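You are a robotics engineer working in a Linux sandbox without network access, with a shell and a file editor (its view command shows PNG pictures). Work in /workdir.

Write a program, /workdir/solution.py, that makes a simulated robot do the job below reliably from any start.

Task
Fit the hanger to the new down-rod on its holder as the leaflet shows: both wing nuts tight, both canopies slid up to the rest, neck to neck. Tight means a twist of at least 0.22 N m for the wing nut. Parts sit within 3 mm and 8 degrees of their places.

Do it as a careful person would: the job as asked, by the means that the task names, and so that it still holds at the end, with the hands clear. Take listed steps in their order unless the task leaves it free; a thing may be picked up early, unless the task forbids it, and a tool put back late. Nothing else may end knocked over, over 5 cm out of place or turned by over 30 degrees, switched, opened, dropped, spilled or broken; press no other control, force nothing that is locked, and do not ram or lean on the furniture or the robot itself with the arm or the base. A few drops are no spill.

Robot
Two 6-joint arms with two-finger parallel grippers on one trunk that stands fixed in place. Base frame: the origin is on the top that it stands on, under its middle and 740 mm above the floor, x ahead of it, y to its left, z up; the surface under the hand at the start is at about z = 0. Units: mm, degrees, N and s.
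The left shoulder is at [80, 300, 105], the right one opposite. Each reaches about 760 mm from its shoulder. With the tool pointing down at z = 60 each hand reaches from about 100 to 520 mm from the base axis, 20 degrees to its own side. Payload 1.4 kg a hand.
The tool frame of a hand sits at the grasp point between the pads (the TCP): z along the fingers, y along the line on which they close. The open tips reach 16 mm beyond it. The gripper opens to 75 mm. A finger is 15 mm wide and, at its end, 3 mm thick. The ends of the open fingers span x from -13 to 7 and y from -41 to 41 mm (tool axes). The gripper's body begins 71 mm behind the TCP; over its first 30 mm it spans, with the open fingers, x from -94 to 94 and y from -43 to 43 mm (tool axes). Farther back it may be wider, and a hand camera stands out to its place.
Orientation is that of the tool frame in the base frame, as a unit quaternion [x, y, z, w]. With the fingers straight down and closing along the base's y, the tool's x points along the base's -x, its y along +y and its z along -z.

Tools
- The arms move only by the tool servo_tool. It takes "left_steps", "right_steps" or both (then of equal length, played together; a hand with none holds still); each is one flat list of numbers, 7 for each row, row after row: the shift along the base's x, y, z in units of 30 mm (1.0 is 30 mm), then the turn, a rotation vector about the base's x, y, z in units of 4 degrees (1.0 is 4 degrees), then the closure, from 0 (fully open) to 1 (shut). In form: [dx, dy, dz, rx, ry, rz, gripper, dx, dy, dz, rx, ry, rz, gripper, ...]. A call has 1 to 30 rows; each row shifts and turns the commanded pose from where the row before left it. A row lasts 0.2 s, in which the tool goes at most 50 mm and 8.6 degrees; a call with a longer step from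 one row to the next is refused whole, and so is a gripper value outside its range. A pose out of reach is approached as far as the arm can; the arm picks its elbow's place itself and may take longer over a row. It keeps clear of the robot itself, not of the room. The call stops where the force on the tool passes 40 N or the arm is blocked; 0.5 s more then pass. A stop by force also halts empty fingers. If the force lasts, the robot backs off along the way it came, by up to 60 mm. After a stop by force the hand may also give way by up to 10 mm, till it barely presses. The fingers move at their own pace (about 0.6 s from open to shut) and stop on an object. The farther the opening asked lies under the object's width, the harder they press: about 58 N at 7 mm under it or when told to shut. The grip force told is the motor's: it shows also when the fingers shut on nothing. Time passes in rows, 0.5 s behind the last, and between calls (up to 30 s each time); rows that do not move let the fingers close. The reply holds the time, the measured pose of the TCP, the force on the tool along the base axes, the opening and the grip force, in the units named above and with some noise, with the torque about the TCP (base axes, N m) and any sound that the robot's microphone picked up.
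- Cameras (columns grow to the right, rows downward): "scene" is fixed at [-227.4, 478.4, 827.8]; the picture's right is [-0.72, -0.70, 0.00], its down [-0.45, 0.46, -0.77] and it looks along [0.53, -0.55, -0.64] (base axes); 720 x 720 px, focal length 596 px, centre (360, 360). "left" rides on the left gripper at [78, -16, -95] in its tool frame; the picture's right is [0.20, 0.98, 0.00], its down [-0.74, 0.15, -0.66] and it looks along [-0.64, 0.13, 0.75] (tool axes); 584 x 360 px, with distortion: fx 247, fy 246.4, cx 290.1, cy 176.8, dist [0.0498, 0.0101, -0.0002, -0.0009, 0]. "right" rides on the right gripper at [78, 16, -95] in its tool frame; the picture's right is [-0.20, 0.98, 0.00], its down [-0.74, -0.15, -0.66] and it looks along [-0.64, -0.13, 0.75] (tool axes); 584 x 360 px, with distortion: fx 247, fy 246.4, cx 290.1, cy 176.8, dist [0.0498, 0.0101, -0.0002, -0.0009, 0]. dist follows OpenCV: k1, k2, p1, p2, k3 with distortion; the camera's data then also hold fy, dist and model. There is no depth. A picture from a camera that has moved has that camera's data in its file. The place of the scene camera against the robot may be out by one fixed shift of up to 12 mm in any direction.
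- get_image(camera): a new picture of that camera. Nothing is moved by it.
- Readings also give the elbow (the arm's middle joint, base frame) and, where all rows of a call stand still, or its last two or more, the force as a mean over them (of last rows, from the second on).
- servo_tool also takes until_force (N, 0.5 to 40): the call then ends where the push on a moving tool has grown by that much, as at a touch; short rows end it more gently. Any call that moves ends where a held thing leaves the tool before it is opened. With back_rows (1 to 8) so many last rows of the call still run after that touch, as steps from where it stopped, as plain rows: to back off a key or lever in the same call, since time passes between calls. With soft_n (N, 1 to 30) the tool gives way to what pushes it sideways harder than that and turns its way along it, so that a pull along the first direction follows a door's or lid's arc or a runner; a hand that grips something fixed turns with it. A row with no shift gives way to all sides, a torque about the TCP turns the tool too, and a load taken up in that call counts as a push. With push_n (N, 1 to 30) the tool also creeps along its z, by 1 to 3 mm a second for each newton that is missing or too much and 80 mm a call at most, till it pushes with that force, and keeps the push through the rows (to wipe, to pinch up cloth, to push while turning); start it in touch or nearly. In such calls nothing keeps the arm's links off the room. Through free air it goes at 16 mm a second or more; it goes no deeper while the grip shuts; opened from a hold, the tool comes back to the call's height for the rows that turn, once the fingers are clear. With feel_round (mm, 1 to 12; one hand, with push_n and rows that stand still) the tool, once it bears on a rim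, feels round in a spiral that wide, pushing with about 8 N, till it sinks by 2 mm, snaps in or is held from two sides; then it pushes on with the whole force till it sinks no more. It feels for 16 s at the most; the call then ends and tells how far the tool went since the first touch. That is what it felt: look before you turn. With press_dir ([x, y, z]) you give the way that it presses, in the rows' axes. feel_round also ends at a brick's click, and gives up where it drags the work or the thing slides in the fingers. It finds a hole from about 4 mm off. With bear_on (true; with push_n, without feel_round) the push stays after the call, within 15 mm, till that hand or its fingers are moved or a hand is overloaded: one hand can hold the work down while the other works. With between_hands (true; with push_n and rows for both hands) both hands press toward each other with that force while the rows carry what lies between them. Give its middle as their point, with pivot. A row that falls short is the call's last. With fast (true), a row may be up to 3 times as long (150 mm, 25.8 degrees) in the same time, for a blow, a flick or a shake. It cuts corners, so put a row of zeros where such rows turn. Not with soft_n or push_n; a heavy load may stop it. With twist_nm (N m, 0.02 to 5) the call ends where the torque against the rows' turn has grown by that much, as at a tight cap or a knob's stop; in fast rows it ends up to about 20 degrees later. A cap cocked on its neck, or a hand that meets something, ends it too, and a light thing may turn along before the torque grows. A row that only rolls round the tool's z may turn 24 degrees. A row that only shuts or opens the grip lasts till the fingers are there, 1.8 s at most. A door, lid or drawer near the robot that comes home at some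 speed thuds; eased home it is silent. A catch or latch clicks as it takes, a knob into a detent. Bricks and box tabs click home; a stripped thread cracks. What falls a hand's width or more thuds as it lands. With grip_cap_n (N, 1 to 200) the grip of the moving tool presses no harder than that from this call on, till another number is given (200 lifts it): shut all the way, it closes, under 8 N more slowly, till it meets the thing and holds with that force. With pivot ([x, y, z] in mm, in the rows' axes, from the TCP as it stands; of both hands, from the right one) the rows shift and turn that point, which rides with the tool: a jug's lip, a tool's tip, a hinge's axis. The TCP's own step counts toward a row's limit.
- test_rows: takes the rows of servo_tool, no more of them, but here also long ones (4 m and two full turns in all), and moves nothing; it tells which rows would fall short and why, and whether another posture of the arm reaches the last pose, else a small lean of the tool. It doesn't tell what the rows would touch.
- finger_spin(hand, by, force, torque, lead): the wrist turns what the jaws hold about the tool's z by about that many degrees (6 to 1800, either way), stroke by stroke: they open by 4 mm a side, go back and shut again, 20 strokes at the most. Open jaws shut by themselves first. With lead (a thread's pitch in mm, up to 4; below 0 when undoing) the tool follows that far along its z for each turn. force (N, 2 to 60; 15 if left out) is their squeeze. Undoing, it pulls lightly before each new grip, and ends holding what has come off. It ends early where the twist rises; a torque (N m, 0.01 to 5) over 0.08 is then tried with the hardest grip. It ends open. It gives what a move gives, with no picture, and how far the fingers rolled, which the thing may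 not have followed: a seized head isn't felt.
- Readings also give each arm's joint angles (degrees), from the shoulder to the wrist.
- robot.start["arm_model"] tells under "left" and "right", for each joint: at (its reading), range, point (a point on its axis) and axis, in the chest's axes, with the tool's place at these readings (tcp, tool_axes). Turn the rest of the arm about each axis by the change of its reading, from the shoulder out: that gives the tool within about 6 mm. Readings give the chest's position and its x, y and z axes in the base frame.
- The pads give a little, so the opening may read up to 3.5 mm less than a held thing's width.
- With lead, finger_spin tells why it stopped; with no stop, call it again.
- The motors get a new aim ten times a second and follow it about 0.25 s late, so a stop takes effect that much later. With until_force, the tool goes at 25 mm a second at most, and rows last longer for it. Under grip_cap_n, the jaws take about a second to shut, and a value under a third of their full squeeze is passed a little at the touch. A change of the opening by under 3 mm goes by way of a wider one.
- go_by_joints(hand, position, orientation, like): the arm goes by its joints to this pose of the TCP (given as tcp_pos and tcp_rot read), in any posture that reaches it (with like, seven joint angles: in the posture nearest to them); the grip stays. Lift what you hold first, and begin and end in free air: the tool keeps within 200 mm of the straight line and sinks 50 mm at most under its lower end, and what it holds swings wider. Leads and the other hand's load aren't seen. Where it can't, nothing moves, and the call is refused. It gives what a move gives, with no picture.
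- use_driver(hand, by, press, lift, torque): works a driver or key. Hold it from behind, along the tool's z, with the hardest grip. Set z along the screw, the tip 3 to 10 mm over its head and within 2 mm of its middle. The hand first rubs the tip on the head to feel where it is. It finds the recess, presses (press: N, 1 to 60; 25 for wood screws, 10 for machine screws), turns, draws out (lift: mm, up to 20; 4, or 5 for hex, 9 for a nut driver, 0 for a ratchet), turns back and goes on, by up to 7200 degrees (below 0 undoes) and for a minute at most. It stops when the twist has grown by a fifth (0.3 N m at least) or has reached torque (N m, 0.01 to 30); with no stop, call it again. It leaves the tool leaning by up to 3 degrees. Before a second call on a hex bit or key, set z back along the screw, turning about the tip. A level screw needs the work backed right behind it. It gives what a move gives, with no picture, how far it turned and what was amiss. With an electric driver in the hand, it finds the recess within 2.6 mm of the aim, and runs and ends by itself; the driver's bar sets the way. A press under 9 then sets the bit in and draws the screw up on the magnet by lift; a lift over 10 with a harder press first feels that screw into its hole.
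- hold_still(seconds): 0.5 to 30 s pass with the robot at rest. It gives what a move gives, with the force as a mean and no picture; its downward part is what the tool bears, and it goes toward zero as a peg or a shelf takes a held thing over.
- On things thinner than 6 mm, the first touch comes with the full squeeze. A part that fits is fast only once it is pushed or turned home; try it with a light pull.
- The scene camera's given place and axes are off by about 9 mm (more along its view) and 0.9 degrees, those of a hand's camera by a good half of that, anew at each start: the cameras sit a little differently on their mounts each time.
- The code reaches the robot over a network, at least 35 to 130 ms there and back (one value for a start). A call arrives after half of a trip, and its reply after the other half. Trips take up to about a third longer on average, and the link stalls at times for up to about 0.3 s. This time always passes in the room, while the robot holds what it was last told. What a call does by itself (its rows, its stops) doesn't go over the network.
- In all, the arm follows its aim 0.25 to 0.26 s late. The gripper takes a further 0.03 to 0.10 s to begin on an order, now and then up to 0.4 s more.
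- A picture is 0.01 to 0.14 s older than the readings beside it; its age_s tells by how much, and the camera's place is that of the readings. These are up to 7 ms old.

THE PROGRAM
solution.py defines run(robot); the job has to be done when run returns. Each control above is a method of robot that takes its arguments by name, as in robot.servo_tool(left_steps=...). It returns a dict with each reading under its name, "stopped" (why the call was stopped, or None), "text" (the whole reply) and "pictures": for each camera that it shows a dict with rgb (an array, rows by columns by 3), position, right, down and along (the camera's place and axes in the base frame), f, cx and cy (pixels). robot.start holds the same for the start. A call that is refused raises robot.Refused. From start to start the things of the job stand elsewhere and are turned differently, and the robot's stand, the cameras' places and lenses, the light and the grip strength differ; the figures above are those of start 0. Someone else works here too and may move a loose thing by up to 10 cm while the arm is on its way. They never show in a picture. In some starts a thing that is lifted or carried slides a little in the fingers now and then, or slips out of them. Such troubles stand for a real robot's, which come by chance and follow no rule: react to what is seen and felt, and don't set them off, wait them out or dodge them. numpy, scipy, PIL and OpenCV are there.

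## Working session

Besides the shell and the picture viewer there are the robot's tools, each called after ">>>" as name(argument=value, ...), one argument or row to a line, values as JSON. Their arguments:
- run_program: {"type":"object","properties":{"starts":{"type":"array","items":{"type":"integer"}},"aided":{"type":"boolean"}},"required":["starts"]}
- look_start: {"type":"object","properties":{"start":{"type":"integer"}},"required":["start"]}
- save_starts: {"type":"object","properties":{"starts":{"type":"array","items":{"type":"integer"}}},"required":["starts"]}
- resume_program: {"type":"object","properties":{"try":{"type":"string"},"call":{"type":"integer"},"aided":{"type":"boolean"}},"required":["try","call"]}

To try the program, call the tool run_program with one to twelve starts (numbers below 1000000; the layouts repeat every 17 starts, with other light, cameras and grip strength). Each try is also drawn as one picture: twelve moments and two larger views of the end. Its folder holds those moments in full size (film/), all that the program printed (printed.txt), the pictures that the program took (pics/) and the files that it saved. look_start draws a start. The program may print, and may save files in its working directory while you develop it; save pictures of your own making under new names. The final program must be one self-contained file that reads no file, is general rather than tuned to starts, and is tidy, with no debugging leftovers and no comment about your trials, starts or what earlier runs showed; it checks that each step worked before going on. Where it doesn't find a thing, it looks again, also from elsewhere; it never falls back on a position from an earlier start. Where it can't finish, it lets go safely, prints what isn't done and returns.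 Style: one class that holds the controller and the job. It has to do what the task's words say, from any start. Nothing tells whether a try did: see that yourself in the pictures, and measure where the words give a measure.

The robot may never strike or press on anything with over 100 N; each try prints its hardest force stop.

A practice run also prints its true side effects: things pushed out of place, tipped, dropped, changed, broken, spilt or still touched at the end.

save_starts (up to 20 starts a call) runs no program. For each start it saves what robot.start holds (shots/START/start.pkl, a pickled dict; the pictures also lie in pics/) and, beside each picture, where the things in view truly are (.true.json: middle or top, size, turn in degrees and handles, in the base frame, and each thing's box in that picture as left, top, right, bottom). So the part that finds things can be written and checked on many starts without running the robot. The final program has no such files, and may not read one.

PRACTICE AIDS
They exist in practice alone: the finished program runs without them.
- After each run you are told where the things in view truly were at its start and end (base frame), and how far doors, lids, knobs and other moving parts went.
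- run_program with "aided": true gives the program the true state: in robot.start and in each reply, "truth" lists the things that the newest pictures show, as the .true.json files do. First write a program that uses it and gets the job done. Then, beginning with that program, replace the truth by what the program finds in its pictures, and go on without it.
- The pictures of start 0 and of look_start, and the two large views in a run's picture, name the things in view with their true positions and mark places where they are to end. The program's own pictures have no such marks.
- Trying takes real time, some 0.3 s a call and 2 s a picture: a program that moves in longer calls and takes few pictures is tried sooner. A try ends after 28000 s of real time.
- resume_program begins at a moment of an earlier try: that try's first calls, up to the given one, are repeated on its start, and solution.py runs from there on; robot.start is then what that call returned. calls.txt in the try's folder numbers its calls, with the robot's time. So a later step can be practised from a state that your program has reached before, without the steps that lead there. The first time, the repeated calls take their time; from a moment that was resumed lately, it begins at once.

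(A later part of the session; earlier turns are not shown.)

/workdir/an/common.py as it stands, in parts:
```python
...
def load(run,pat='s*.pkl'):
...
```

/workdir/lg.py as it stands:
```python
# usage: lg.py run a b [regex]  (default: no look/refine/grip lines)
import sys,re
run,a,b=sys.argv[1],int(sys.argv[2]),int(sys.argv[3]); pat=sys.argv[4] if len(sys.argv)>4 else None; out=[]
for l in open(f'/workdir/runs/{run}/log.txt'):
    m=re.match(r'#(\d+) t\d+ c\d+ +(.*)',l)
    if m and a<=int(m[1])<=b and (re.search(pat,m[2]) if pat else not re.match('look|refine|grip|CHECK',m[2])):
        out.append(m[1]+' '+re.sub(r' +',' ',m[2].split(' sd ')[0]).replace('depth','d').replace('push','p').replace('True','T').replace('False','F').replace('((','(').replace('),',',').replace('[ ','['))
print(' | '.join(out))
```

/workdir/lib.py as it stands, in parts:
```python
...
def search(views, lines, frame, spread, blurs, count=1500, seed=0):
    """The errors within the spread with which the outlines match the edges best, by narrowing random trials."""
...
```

```bash
cd /workdir && python lg.py 021_start348 958 1102 '^(nut|try|PLAN|TROU|found|landed|doubt)' | sed 's/\[0. 0. 1.\]//g'; cd an; python show.py 021_start348 $(grep -E "^#(10[3-9][0-9]|110[0-9]) .* look" ../runs/021_start348/log.txt | awk '{print substr($1,2)}' | sed -n '1,3p;5,7p' ) 1080 1082 1102 r=35 s=300 c=5; grep -E "^#(10[3-9][0-9]|110[0-9]) .* look" ../runs/021_start348/log.txt | awk '{printf "%s ", $1}'; python - <<'E'
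import json,glob
for t in json.load(open('/workdir/runs/021_start341/truth.json'))[-60:]:
    if 'canopy' in t['name'] or 'size' not in t: print(t)
E
```

```text
958 PLAN wing nut left 4.64 9.2 F 15.0  [0. 0. 76.] 150 | 973 try 0 d 1.16 off 2.17 | 979 try 1 d 0.93 off 3.29 | 985 try 2 d 1.08 off 2.91 | 991 try 3 d 0.89 off 3.61 | 997 try 4 d 0.87 off 0.67 | 1003 try 5 d 1.05 off 3.71 | 1009 try 6 d 1.06 off 2.1 | 1015 try 7 d 1.22 off 4.12 | 1021 try 8 d 0.86 off 2.25 | 1027 try 9 d 1.08 off 2.89 | 1033 try 10 d 1.09 off 2.32 | 1039 try 11 d 0.62 off 4.25 | 1045 try 12 d 0.85 off 0.99 | 1051 try 13 d 1.27 off 2.21 | 1056 nut 0 1 [1.67 0.73 82.09] 90.5 | 1057 TROUBLE Missing wing nut | 1062 landed? 0.14 231.15 [0.03 -0.05 75.97] | 1074 doubtful wing nut [-1.97 87.71 16.71] 0.35 0.54 F | 1078 found wing nut [-5.02 86.78 22.93] 0.49 T | 1078 PLAN wing nut left 1.4 9.2 F 38.6  [0. 0. 76.] 150 | 1085 TROUBLE Missing wing nut | 1096 doubtful wing nut [5.58 90.15 15.5 ] 0.54 0.64 F | 1100 found wing nut [5.91 89.07 15.49] 0.55 F | 1100 PLAN wing nut left 2.09 0.0 T 38.6  [-300. -260. 11.36] 0 | 1102 TROUBLE Missing wing nut
#1031 #1033 #1035 #1037 #1039 #1041 #1043 #1045 #1047 #1049 #1051 #1053 #1056 #1060 #1062 #1066 #1068 #1070 #1072 #1074 #1076 #1078 #1080 #1082 #1090 #1092 #1094 #1096 #1098 #1100 #1102 {'name': 'new canopy', 'centre': [464.0, -33.0, 49.0], 'size': [52.0, 80.0, 80.0], 'yaw': -90.0, 'tilt': 164, 'foot_top_z': [-1.0, 99.0]}
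{'name': 'new canopy', 'centre': [464.0, -30.0, 51.0], 'size': [52.0, 80.0, 80.0], 'yaw': -90.0, 'tilt': 164, 'foot_top_z': [2.0, 101.0]}
{'name': 'new canopy', 'centre': [465.0, -43.0, 54.0], 'size': [52.0, 80.0, 80.0], 'yaw': -90.0, 'tilt': 164, 'foot_top_z': [5.0, 103.0]}
{'name': 'new canopy', 'centre': [463.0, -35.0, 53.0], 'size': [52.0, 80.0, 80.0], 'yaw': -90.0, 'tilt': 164, 'foot_top_z': [4.0, 103.0]}
{'name': 'new canopy', 'centre': [462.0, -27.0, 53.0], 'size': [52.0, 80.0, 80.0], 'yaw': -90.0, 'tilt': 164, 'foot_top_z': [3.0, 103.0]}
{'name': 'new canopy', 'centre': [462.0, -24.0, 53.0], 'size': [52.0, 80.0, 80.0], 'yaw': -90.0, 'tilt': 164, 'foot_top_z': [3.0, 103.0]}
{'name': 'new canopy', 'centre': [462.0, -17.0, 53.0], 'size': [52.0, 80.0, 80.0], 'yaw': 89.0, 'tilt': 64, 'foot_top_z': [-1.0, 107.0]}
{'name': 'new canopy', 'centre': [462.0, -7.0, 53.0], 'size': [52.0, 80.0, 80.0], 'yaw': 89.0, 'tilt': 63, 'foot_top_z': [-1.0, 107.0]}
{'name': 'new canopy', 'centre': [462.0, 0.0, 53.0], 'size': [52.0, 80.0, 80.0], 'yaw': -90.0, 'tilt': 164, 'foot_top_z': [3.0, 103.0]}
{'name': 'new canopy', 'centre': [462.0, 8.0, 53.0], 'size': [52.0, 80.0, 80.0], 'yaw': -90.0, 'tilt': 164, 'foot_top_z': [3.0, 103.0]}
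{'name': 'new canopy', 'centre': [462.0, 17.0, 53.0], 'size': [52.0, 80.0, 80.0], 'yaw': -90.0, 'tilt': 164, 'foot_top_z': [3.0, 103.0]}
{'name': 'new canopy', 'centre': [462.0, 23.0, 53.0], 'size': [52.0, 80.0, 80.0], 'yaw': -90.0, 'tilt': 164, 'foot_top_z': [3.0, 102.0]}
{'name': 'new canopy', 'centre': [462.0, 31.0, 53.0], 'size': [52.0, 80.0, 80.0], 'yaw': -90.0, 'tilt': 164, 'foot_top_z': [3.0, 102.0]}
{'name': 'new canopy', 'centre': [462.0, 40.0, 53.0], 'size': [52.0, 80.0, 80.0], 'yaw': -90.0, 'tilt': 164, 'foot_top_z': [3.0, 102.0]}
{'name': 'new canopy', 'centre': [462.0, 47.0, 53.0], 'size': [52.0, 80.0, 80.0], 'yaw': -90.0, 'tilt': 164, 'foot_top_z': [3.0, 103.0]}
{'name': 'new canopy', 'centre': [462.0, 56.0, 53.0], 'size': [52.0, 80.0, 80.0], 'yaw': -90.0, 'tilt': 164, 'foot_top_z': [3.0, 103.0]}
{'name': 'new canopy', 'centre': [462.0, 62.0, 53.0], 'size': [52.0, 80.0, 80.0], 'yaw': -90.0, 'tilt': 164, 'foot_top_z': [3.0, 102.0]}
{'name': 'new canopy', 'centre': [462.0, 67.0, 53.0], 'size': [52.0, 80.0, 80.0], 'yaw': -90.0, 'tilt': 164, 'foot_top_z': [3.0, 102.0]}
{'name': 'new canopy', 'centre': [461.0, 67.0, 52.0], 'size': [52.0, 80.0, 80.0], 'yaw': -90.0, 'tilt': 161, 'foot_top_z': [0.0, 104.0]}
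{'name': 'new canopy', 'centre': [332.0, -290.0, 26.0], 'size': [52.0, 80.0, 80.0], 'yaw': 106.0, 'tilt': 90, 'foot_top_z': [0.0, 52.0]}
{'name': 'new canopy', 'centre': [333.0, -290.0, 26.0], 'size': [52.0, 80.0, 80.0], 'yaw': 18.0, 'tilt': 91, 'foot_top_z': [-1.0, 54.0]}
{'name': 'new canopy', 'centre': [336.0, -289.0, 51.0], 'size': [52.0, 80.0, 80.0], 'yaw': 27.0, 'tilt': 92, 'foot_top_z': [22.0, 81.0]}
{'name': 'new canopy', 'centre': [336.0, -289.0, 52.0], 'size': [52.0, 80.0, 80.0], 'yaw': 27.0, 'tilt': 92, 'foot_top_z': [22.0, 81.0]}
{'name': 'new canopy', 'centre': [464.0, -81.0, 61.0], 'size': [52.0, 80.0, 80.0], 'yaw': 90.0, 'tilt': 64, 'foot_top_z': [7.0, 115.0]}
{'name': 'new canopy', 'centre': [461.0, -64.0, 60.0], 'size': [52.0, 80.0, 80.0], 'yaw': 90.0, 'tilt': 63, 'foot_top_z': [6.0, 114.0]}
{'name': 'new canopy', 'centre': [467.0, -62.0, 54.0], 'size': [52.0, 80.0, 80.0], 'yaw': 88.0, 'tilt': 64, 'foot_top_z': [0.0, 108.0]}
{'name': 'new canopy', 'centre': [465.0, -71.0, 59.0], 'size': [52.0, 80.0, 80.0], 'yaw': 89.0, 'tilt': 64, 'foot_top_z': [5.0, 113.0]}
{'name': 'new canopy', 'centre': [463.0, -64.0, 57.0], 'size': [52.0, 80.0, 80.0], 'yaw': 89.0, 'tilt': 64, 'foot_top_z': [3.0, 111.0]}
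{'name': 'new canopy', 'centre': [466.0, -62.0, 56.0], 'size': [52.0, 80.0, 80.0], 'yaw': 88.0, 'tilt': 64, 'foot_top_z': [2.0, 109.0]}
{'name': 'new canopy', 'centre': [465.0, -73.0, 57.0], 'size': [52.0, 80.0, 80.0], 'yaw': 89.0, 'tilt': 64, 'foot_top_z': [3.0, 110.0]}
{'name': 'new canopy', 'centre': [464.0, -64.0, 55.0], 'size': [52.0, 80.0, 80.0], 'yaw': 89.0, 'tilt': 63, 'foot_top_z': [1.0, 108.0]}
{'name': 'new canopy', 'centre': [468.0, -62.0, 55.0], 'size': [52.0, 80.0, 80.0], 'yaw': 88.0, 'tilt': 64, 'foot_top_z': [1.0, 109.0]}
{'name': 'new canopy', 'centre': [465.0, -73.0, 56.0], 'size': [52.0, 80.0, 80.0], 'yaw': 89.0, 'tilt': 64, 'foot_top_z': [2.0, 110.0]}
{'name': 'new canopy', 'centre': [462.0, -63.0, 58.0], 'size': [52.0, 80.0, 80.0], 'yaw': 89.0, 'tilt': 64, 'foot_top_z': [4.0, 111.0]}
{'name': 'new canopy', 'centre': [462.0, -60.0, 54.0], 'size': [52.0, 80.0, 80.0], 'yaw': 89.0, 'tilt': 64, 'foot_top_z': [0.0, 108.0]}
{'name': 'new canopy', 'centre': [462.0, -71.0, 57.0], 'size': [52.0, 80.0, 80.0], 'yaw': 89.0, 'tilt': 64, 'foot_top_z': [4.0, 111.0]}
{'name': 'new canopy', 'centre': [461.0, -63.0, 55.0], 'size': [52.0, 80.0, 80.0], 'yaw': 89.0, 'tilt': 64, 'foot_top_z': [2.0, 109.0]}
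{'name': 'new canopy', 'centre': [462.0, -59.0, 53.0], 'size': [52.0, 80.0, 80.0], 'yaw': 89.0, 'tilt': 64, 'foot_top_z': [0.0, 107.0]}
{'name': 'new canopy', 'centre': [462.0, -55.0, 54.0], 'size': [52.0, 80.0, 80.0], 'yaw': 90.0, 'tilt': 64, 'foot_top_z': [0.0, 107.0]}
{'name': 'new canopy', 'centre': [462.0, -47.0, 53.0], 'size': [52.0, 80.0, 80.0], 'yaw': 90.0, 'tilt': 64, 'foot_top_z': [0.0, 107.0]}
{'name': 'new canopy', 'centre': [462.0, -39.0, 53.0], 'size': [52.0, 80.0, 80.0], 'yaw': 90.0, 'tilt': 64, 'foot_top_z': [0.0, 107.0]}
{'name': 'new canopy', 'centre': [462.0, -32.0, 53.0], 'size': [52.0, 80.0, 80.0], 'yaw': 90.0, 'tilt': 64, 'foot_top_z': [0.0, 107.0]}
{'name': 'new canopy', 'centre': [462.0, -23.0, 53.0], 'size': [52.0, 80.0, 80.0], 'yaw': 89.0, 'tilt': 64, 'foot_top_z': [-1.0, 107.0]}
{'name': 'new canopy', 'centre': [462.0, 1.0, 53.0], 'size': [52.0, 80.0, 80.0], 'yaw': 90.0, 'tilt': 64, 'foot_top_z': [0.0, 107.0]}
{'name': 'new canopy', 'centre': [461.0, 9.0, 53.0], 'size': [52.0, 80.0, 80.0], 'yaw': 89.0, 'tilt': 64, 'foot_top_z': [0.0, 107.0]}
{'name': 'new canopy', 'centre': [461.0, 68.0, 52.0], 'size': [52.0, 80.0, 80.0], 'yaw': -90.0, 'tilt': 164, 'foot_top_z': [1.0, 102.0]}
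{'name': 'new canopy', 'centre': [462.0, 16.0, 53.0], 'size': [52.0, 80.0, 80.0], 'yaw': 90.0, 'tilt': 63, 'foot_top_z': [-1.0, 107.0]}
{'name': 'new canopy', 'centre': [461.0, 15.0, 53.0], 'size': [52.0, 80.0, 80.0], 'yaw': 89.0, 'tilt': 62, 'foot_top_z': [-2.0, 107.0]}
{'name': 'new canopy', 'centre': [462.0, 13.0, 52.0], 'size': [52.0, 80.0, 80.0], 'yaw': 90.0, 'tilt': 93, 'foot_top_z': [9.0, 95.0]}
{'name': 'new canopy', 'centre': [461.0, 13.0, 52.0], 'size': [52.0, 80.0, 80.0], 'yaw': 90.0, 'tilt': 89, 'foot_top_z': [10.0, 94.0]}
{'name': 'new canopy', 'centre': [461.0, 13.0, 54.0], 'size': [52.0, 80.0, 80.0], 'yaw': 90.0, 'tilt': 90, 'foot_top_z': [12.0, 95.0]}
{'name': 'new canopy', 'centre': [461.0, 14.0, 52.0], 'size': [52.0, 80.0, 80.0], 'yaw': 91.0, 'tilt': 89, 'foot_top_z': [11.0, 94.0]}
{'name': 'new canopy', 'centre': [461.0, 14.0, 54.0], 'size': [52.0, 80.0, 80.0], 'yaw': 90.0, 'tilt': 89, 'foot_top_z': [12.0, 95.0]}
{'name': 'new canopy', 'centre': [461.0, 15.0, 52.0], 'size': [52.0, 80.0, 80.0], 'yaw': 90.0, 'tilt': 87, 'foot_top_z': [9.0, 95.0]}
{'name': 'new canopy', 'centre': [461.0, 15.0, 54.0], 'size': [52.0, 80.0, 80.0], 'yaw': 90.0, 'tilt': 89, 'foot_top_z': [12.0, 95.0]}
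{'name': 'new canopy', 'centre': [462.0, 15.0, 52.0], 'size': [52.0, 80.0, 80.0], 'yaw': 90.0, 'tilt': 89, 'foot_top_z': [10.0, 94.0]}
{'name': 'new canopy', 'centre': [462.0, 15.0, 54.0], 'size': [52.0, 80.0, 80.0], 'yaw': 90.0, 'tilt': 88, 'foot_top_z': [12.0, 96.0]}
{'name': 'new canopy', 'centre': [461.0, 68.0, 53.0], 'size': [52.0, 80.0, 80.0], 'yaw': -90.0, 'tilt': 163, 'foot_top_z': [2.0, 104.0]}
{'name': 'new canopy', 'centre': [461.0, 15.0, 55.0], 'size': [52.0, 80.0, 80.0], 'yaw': 90.0, 'tilt': 88, 'foot_top_z': [13.0, 97.0]}
```

```bash
cd /workdir && cat > an/tries.py <<'E'
import sys,re,glob
for f in sorted(glob.glob(f'/workdir/runs/{sys.argv[1]}*/log.txt')):
    kind=None; out=[]; last=None
    for l in open(f):
        m=re.match(r'#(\d+) t\d+ c\d+ +(.*)',l)
        if not m: continue
        w=m[2].split()
        if w[0]=='PLAN':
            kind=w[1]
            if kind==sys.argv[2]: out.append('| #'+m[1]+' '+re.search(r'(left|right)',m[2])[1][0]+' '+re.search(r'(True|False) (\S+)',m[2])[2]+':')
        if kind==sys.argv[2]:
            if w[0]=='push': last=f'{float(w[3]):.1f}'
            if w[0]=='try': out.append(f'{last}/{float(w[3]):.1f}/{float(w[5]):.1f}')
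            if w[0]=='nut' and w[1] in('0','4','8'): out.append('z'+re.search(r'(\S+) ?\]',m[2])[1])
            if w[0]=='TROUBLE': out.append('TROUBLE')
    print(f.split('/')[-2][-3:],' '.join(out))
E
python an/tries.py 021 wing; cd an; python show.py 021_start348 1051 1053 1080 1082 1100 1102 r=35 s=300 c=6 both
```

```text
340 | #574 r 38.6: 2.4/1.6/0.7 z82.72 z81.46 z80.22 | #904 l 38.6: 2.3/1.7/1.7 z83.07 z81.62 z80.28 z73.54
341 | #555 l 15.0: 2.3/1.8/1.4 z82.59 z81.64 z80.46 | #841 l 38.6: | #856 l 38.6: 1.3/0.9/2.1 2.5/2.1/1.0 z82.33 z81.34 z80.06 z75.94
344 | #501 l 38.6: 1.6/2.1/1.1 z82.58 z81.42 z80.28 | #1005 l 38.6: 1.4/1.6/0.3 z82.65 z81.47 z80.09 z76.06
348 | #742 l 38.6: 1.2/0.8/1.3 2.5/2.5/1.4 z82.76 z81.53 z80.37 | #958 l 15.0: 1.9/1.2/2.2 1.5/0.9/3.3 2.1/1.1/2.9 1.5/0.9/3.6 1.7/0.9/0.7 1.7/1.1/3.7 1.5/1.1/2.1 1.8/1.2/4.1 1.3/0.9/2.2 1.4/1.1/2.9 1.6/1.1/2.3 1.3/0.6/4.2 1.4/0.8/1.0 1.4/1.3/2.2 z82.09 TROUBLE | #1078 l 38.6: TROUBLE | #1100 l 38.6: TROUBLE
351 | #524 l 38.6: 3.6/2.3/1.1 z83.46 z81.85 z80.71 | #699 l 15.0: | #714 l 38.6: 1.2/0.1/2.0 2.0/1.3/1.5 z82.84 z81.4 z80.26 z76.58
353 
```

View /workdir/tmp/a.png

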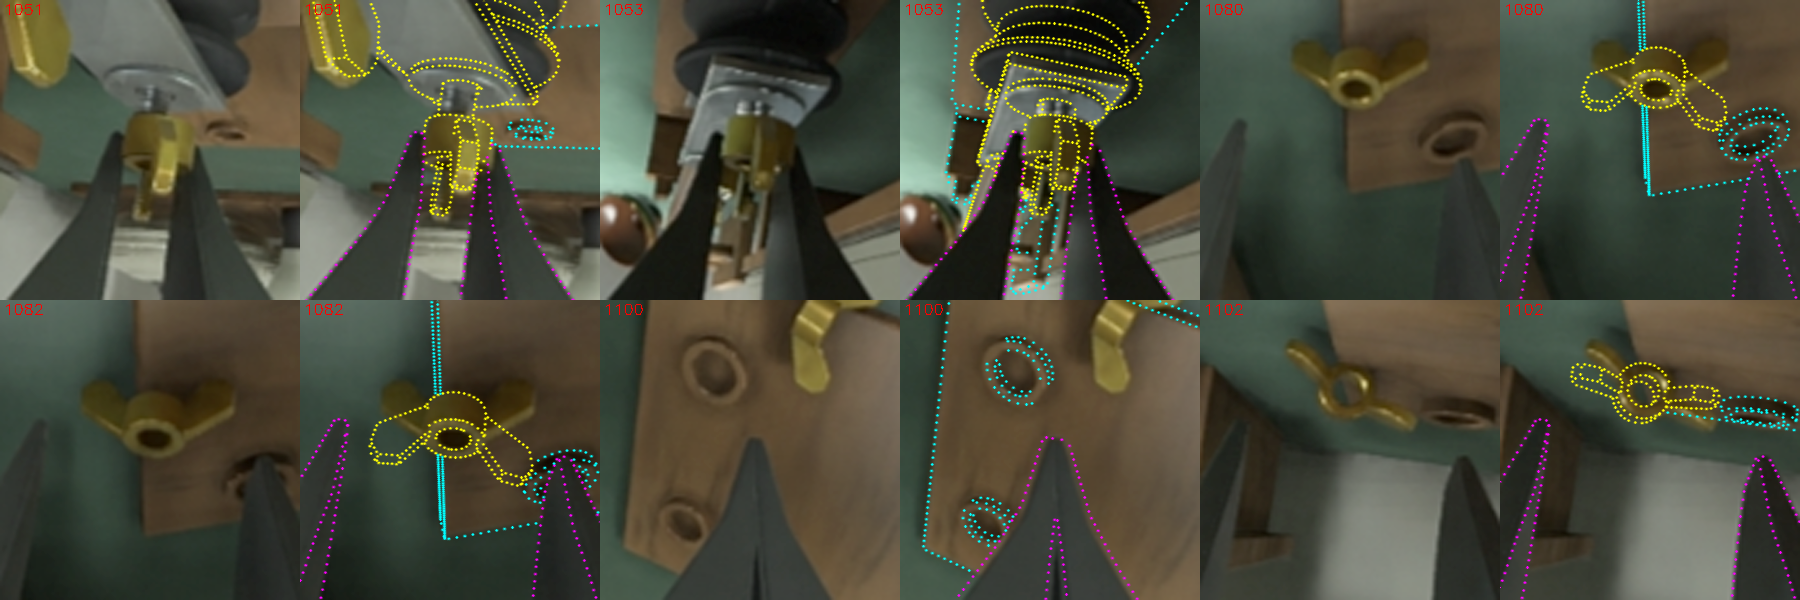

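```bash
cd /workdir && wc -l src/*.py && cat drive.py probe.py build.py
```

```text
   227 src/a_geometry.py
   378 src/b_models.py
   325 src/c_vision.py
   232 src/c_w_finding.py
   171 src/d_planning.py
  1209 src/e_job.py
  2542 total
import sys; sys.path.insert(0,'/workdir')
from probe import *
import traceback
def run(robot):
    s=Dev(robot); k=start_no(); s.troubles=0; s.patience=6
    try:
        if not s.resumed:
            s.get_ready(); s.say('stand',s.errors[:3]+np.r_[origin(k)[:2],0])
        s.work()
        for a in s.arms.values(): s.park(a)
        s.say('END')
    except Exception: s.say(traceback.format_exc())
    print('fitted',sum(map(bool,s.fitted)),'troubles',s.troubles)
import sys; sys.path.insert(0,'/workdir')
from lib import *
import pickle,json,glob,os,re,time
np.set_printoptions(linewidth=200,suppress=True,precision=2)
LS=[-150,150,-250,150,150,50,0,-450,50,150,-400,-100,-100,150,50,-250,50]
def start_no(): return int(re.search(r'start(\d+)',os.getcwd()).group(1))
def origin(k): return np.array([460-50*(k%17==10),LS[k%17]+164,0.])
def truth_of(k):
    T={}
    for f in glob.glob(f'/workdir/shots/{k%17}/pics/*.true.json'):
        for t in json.load(open(f))['things']: T[(t['name'],tuple(t['centre']))]=t
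    return [t for t in T.values() if 'size' in t and 'plug' not in t['name'] and 'leaflet' not in t['name']]
KIND={'hanger bolt':BOLT,'hanger strap':STRAP,'brass bush':BUSH,'new down-rod':ROD,'rubber reel':REEL,'wide washer':WASHER,'wing nut':NUT,'new canopy':CANOPY}
KINDS_BY={k.name:k for k in KIND.values()}
def true_things(k):
    out=[]
    for t in truth_of(k):
        kind=KIND[t['name']]; plain=t['tilt'] in ((90,) if kind is CANOPY else (0,1))
        out.append(Record(kind=kind,frame=pose(np.array(t['centre'])-origin(k)+[0,0,{ROD:.5}.get(0,0)] if 0 else np.array(t['centre'])-origin(k),turn(Z,t['yaw']+30*(kind is BOLT))),spread=spread_of(2,2,.7,.5,.5,2),plain=plain,done=False,staged=False))
    for t in out:
        if t.kind is CANOPY and not t.plain: t.frame=pose(t.frame[:3,3],t.frame[:3,:3]@turn(Y,56.7*SIGN.get(k%17,1)))
    return out
SIGN={}
class Counter:
    def __init__(s,robot,n=0): s.r=robot; s.n=n; s.start=robot.start; s.Refused=getattr(robot,'Refused',Exception); s.texts=open('texts.txt','a'); s.truth={}
    def __getattr__(s,name):
        def f(**k):
            s.n+=1; r=getattr(s.r,name)(**k)
            for t in r.get('truth') or []: s.truth[(t['name'],tuple(t.get('centre',())))]=t
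            if r.get('truth'): json.dump(list(s.truth.values()),open('truth.json','w'))
            if name!='get_image': s.texts.write(f'#{s.n} {name} { {a:(b if "steps" not in a else len(b)//7) for a,b in k.items()} }\n{r.get("text")}\n'); s.texts.flush()
            return r
        return f
class Pk(pickle.Pickler):
    def persistent_id(s,o): return o.name if isinstance(o,Record) and hasattr(o,'pinches') else 'Y' if o is Y else None
class Unpk(pickle.Unpickler):
    def persistent_load(s,n): return Y if n=='Y' else KINDS_BY[n]
def save(o,f):
    with open(f,'wb') as h: Pk(h).dump(o)
def unsave(f):
    with open(f,'rb') as h: return Unpk(h).load()
class Dev(HangerFitter):
    def __init__(s,robot):
        s.logf=open('log.txt','a'); s.t0=time.process_time()
        if robot.start.get('time_s',0)>0.5:
            src,n=open('/workdir/resume.txt').read().split(); s.__dict__.update(unsave(f'/workdir/runs/{src}/ck{int(n):04d}.pk')); s.robot=Counter(robot,int(n)); s.resumed=True; s.upgrade()
        else: s.resumed=False; super().__init__(Counter(robot))
    def upgrade(s):
        if 'fitted' not in s.__dict__:
            done=[t for t in s.things if t.done]; s.fitted=[None]*13
            for k,st in enumerate(STEPS):
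                c=[t for t in done if t.kind is st.kind]
                if c: s.fitted[k]=min(c,key=lambda t:np.linalg.norm(t.frame[:3,3]-st.targets[0].frames[0][:3,3])); done=[t for t in done if t is not s.fitted[k]]
            for t in s.things: t.moves=t.replans=0; t.hanging=False; t.plan=getattr(t,'plan',None)
            s.misses,s.upset,s.setbacks,s.last_seen=[],False,0,None; s.__dict__.pop('bolts'); s.__dict__.pop('rod')
            for a in s.arms.values(): a.expected=a.reading; a.trimming=.5; a.lens=lens_of(s.robot.get_image(camera=a.name)['pictures'][a.name])
    def trim(s,arm):
        root=ROOTS[arm.name]; unit_sag=gravity_torques(arm.joints,[(6,1.0,arm.load.grip[:3,3] if arm.load else np.zeros(3))])
        with open('sag.txt','a') as f: print(json.dumps([s.robot.n,arm.name,arm.load.thing.kind.name if arm.load else '',difference(arm.reading,arm.expected).round(2).tolist(),(arm.joints-joints_for(root,arm.expected)).round(3).tolist(),unit_sag.round(3).tolist(),arm.way.tolist()]),file=f)
        super().trim(arm)
    def say(s,*a):
        a=[round(float(x),2) if isinstance(x,(float,np.floating)) else x for x in a]
        print(f'#{s.robot.n} t{s.reply.get("time_s",0):.0f} c{time.process_time()-s.t0:.0f}',*a,file=s.logf,flush=True)
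    def checkpoint(s,tag=''):
        d={k:v for k,v in s.__dict__.items() if k not in('robot','logf','t0','resumed','last','fits','views')}; d['reply']={k:v for k,v in s.reply.items() if k!='pictures'}
        save(d,'ck%04d.pk'%s.robot.n); s.say('CHECKPOINT',tag)
    def look(s,arm):
        v=super().look(arm); v.n=s.robot.n; v.hand=arm.name; s.keep(v); s.say('look',arm.name[0],int(v.anchored),v.found.share,int(v.found.total),v.found.loose); return v
    def keep(s,v):
        arm=s.arms[v.hand]
        save(Record(jpg=cv2.imencode('.png',v.rgb)[1],lens=v.lens,camera=v.camera,tool=v.tool,width=v.width,hand=v.hand,n=v.n,anchored=v.anchored,things=s.things,load=arm.load,links={h:link_frames(s.root(a),s.posture(a)) for h,a in s.arms.items()},stand=s.stand()),'v%04d.pk'%v.n)
    def refine(s,arm,thing,view,*a,**k):
        f=thing.frame; ok=super().refine(arm,thing,view,*a,**k); s.say('  refine',thing.kind.name,ok,s.last.share,int(s.last.total),difference(s.last.frame,f),thing.frame[:3,3]); s.keep(view); return ok
    def refine_grip(s,arm,view,*a,**k):
        f=arm.load.grip; ok=super().refine_grip(arm,view,*a,**k); s.say('  grip',ok,[(round(x.share,2),int(x.total)) for x in s.fits].__repr__().replace('np.float64',''),difference(arm.load.grip,f),'sd',np.linalg.norm(arm.load.spread,axis=1)); s.keep(view); return ok
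import glob,os
def source(): return '\n\n'.join(open(f).read().strip('\n')+'\n' for f in sorted(glob.glob('/workdir/src/*.py')))
def write():
    if open('/workdir/lib.py').read()!=source():
        t=f'/workdir/tmp/lib{os.getpid()}.py'; open(t,'w').write(source()); os.replace(t,'/workdir/lib.py')
if __name__=='__main__': write()
```

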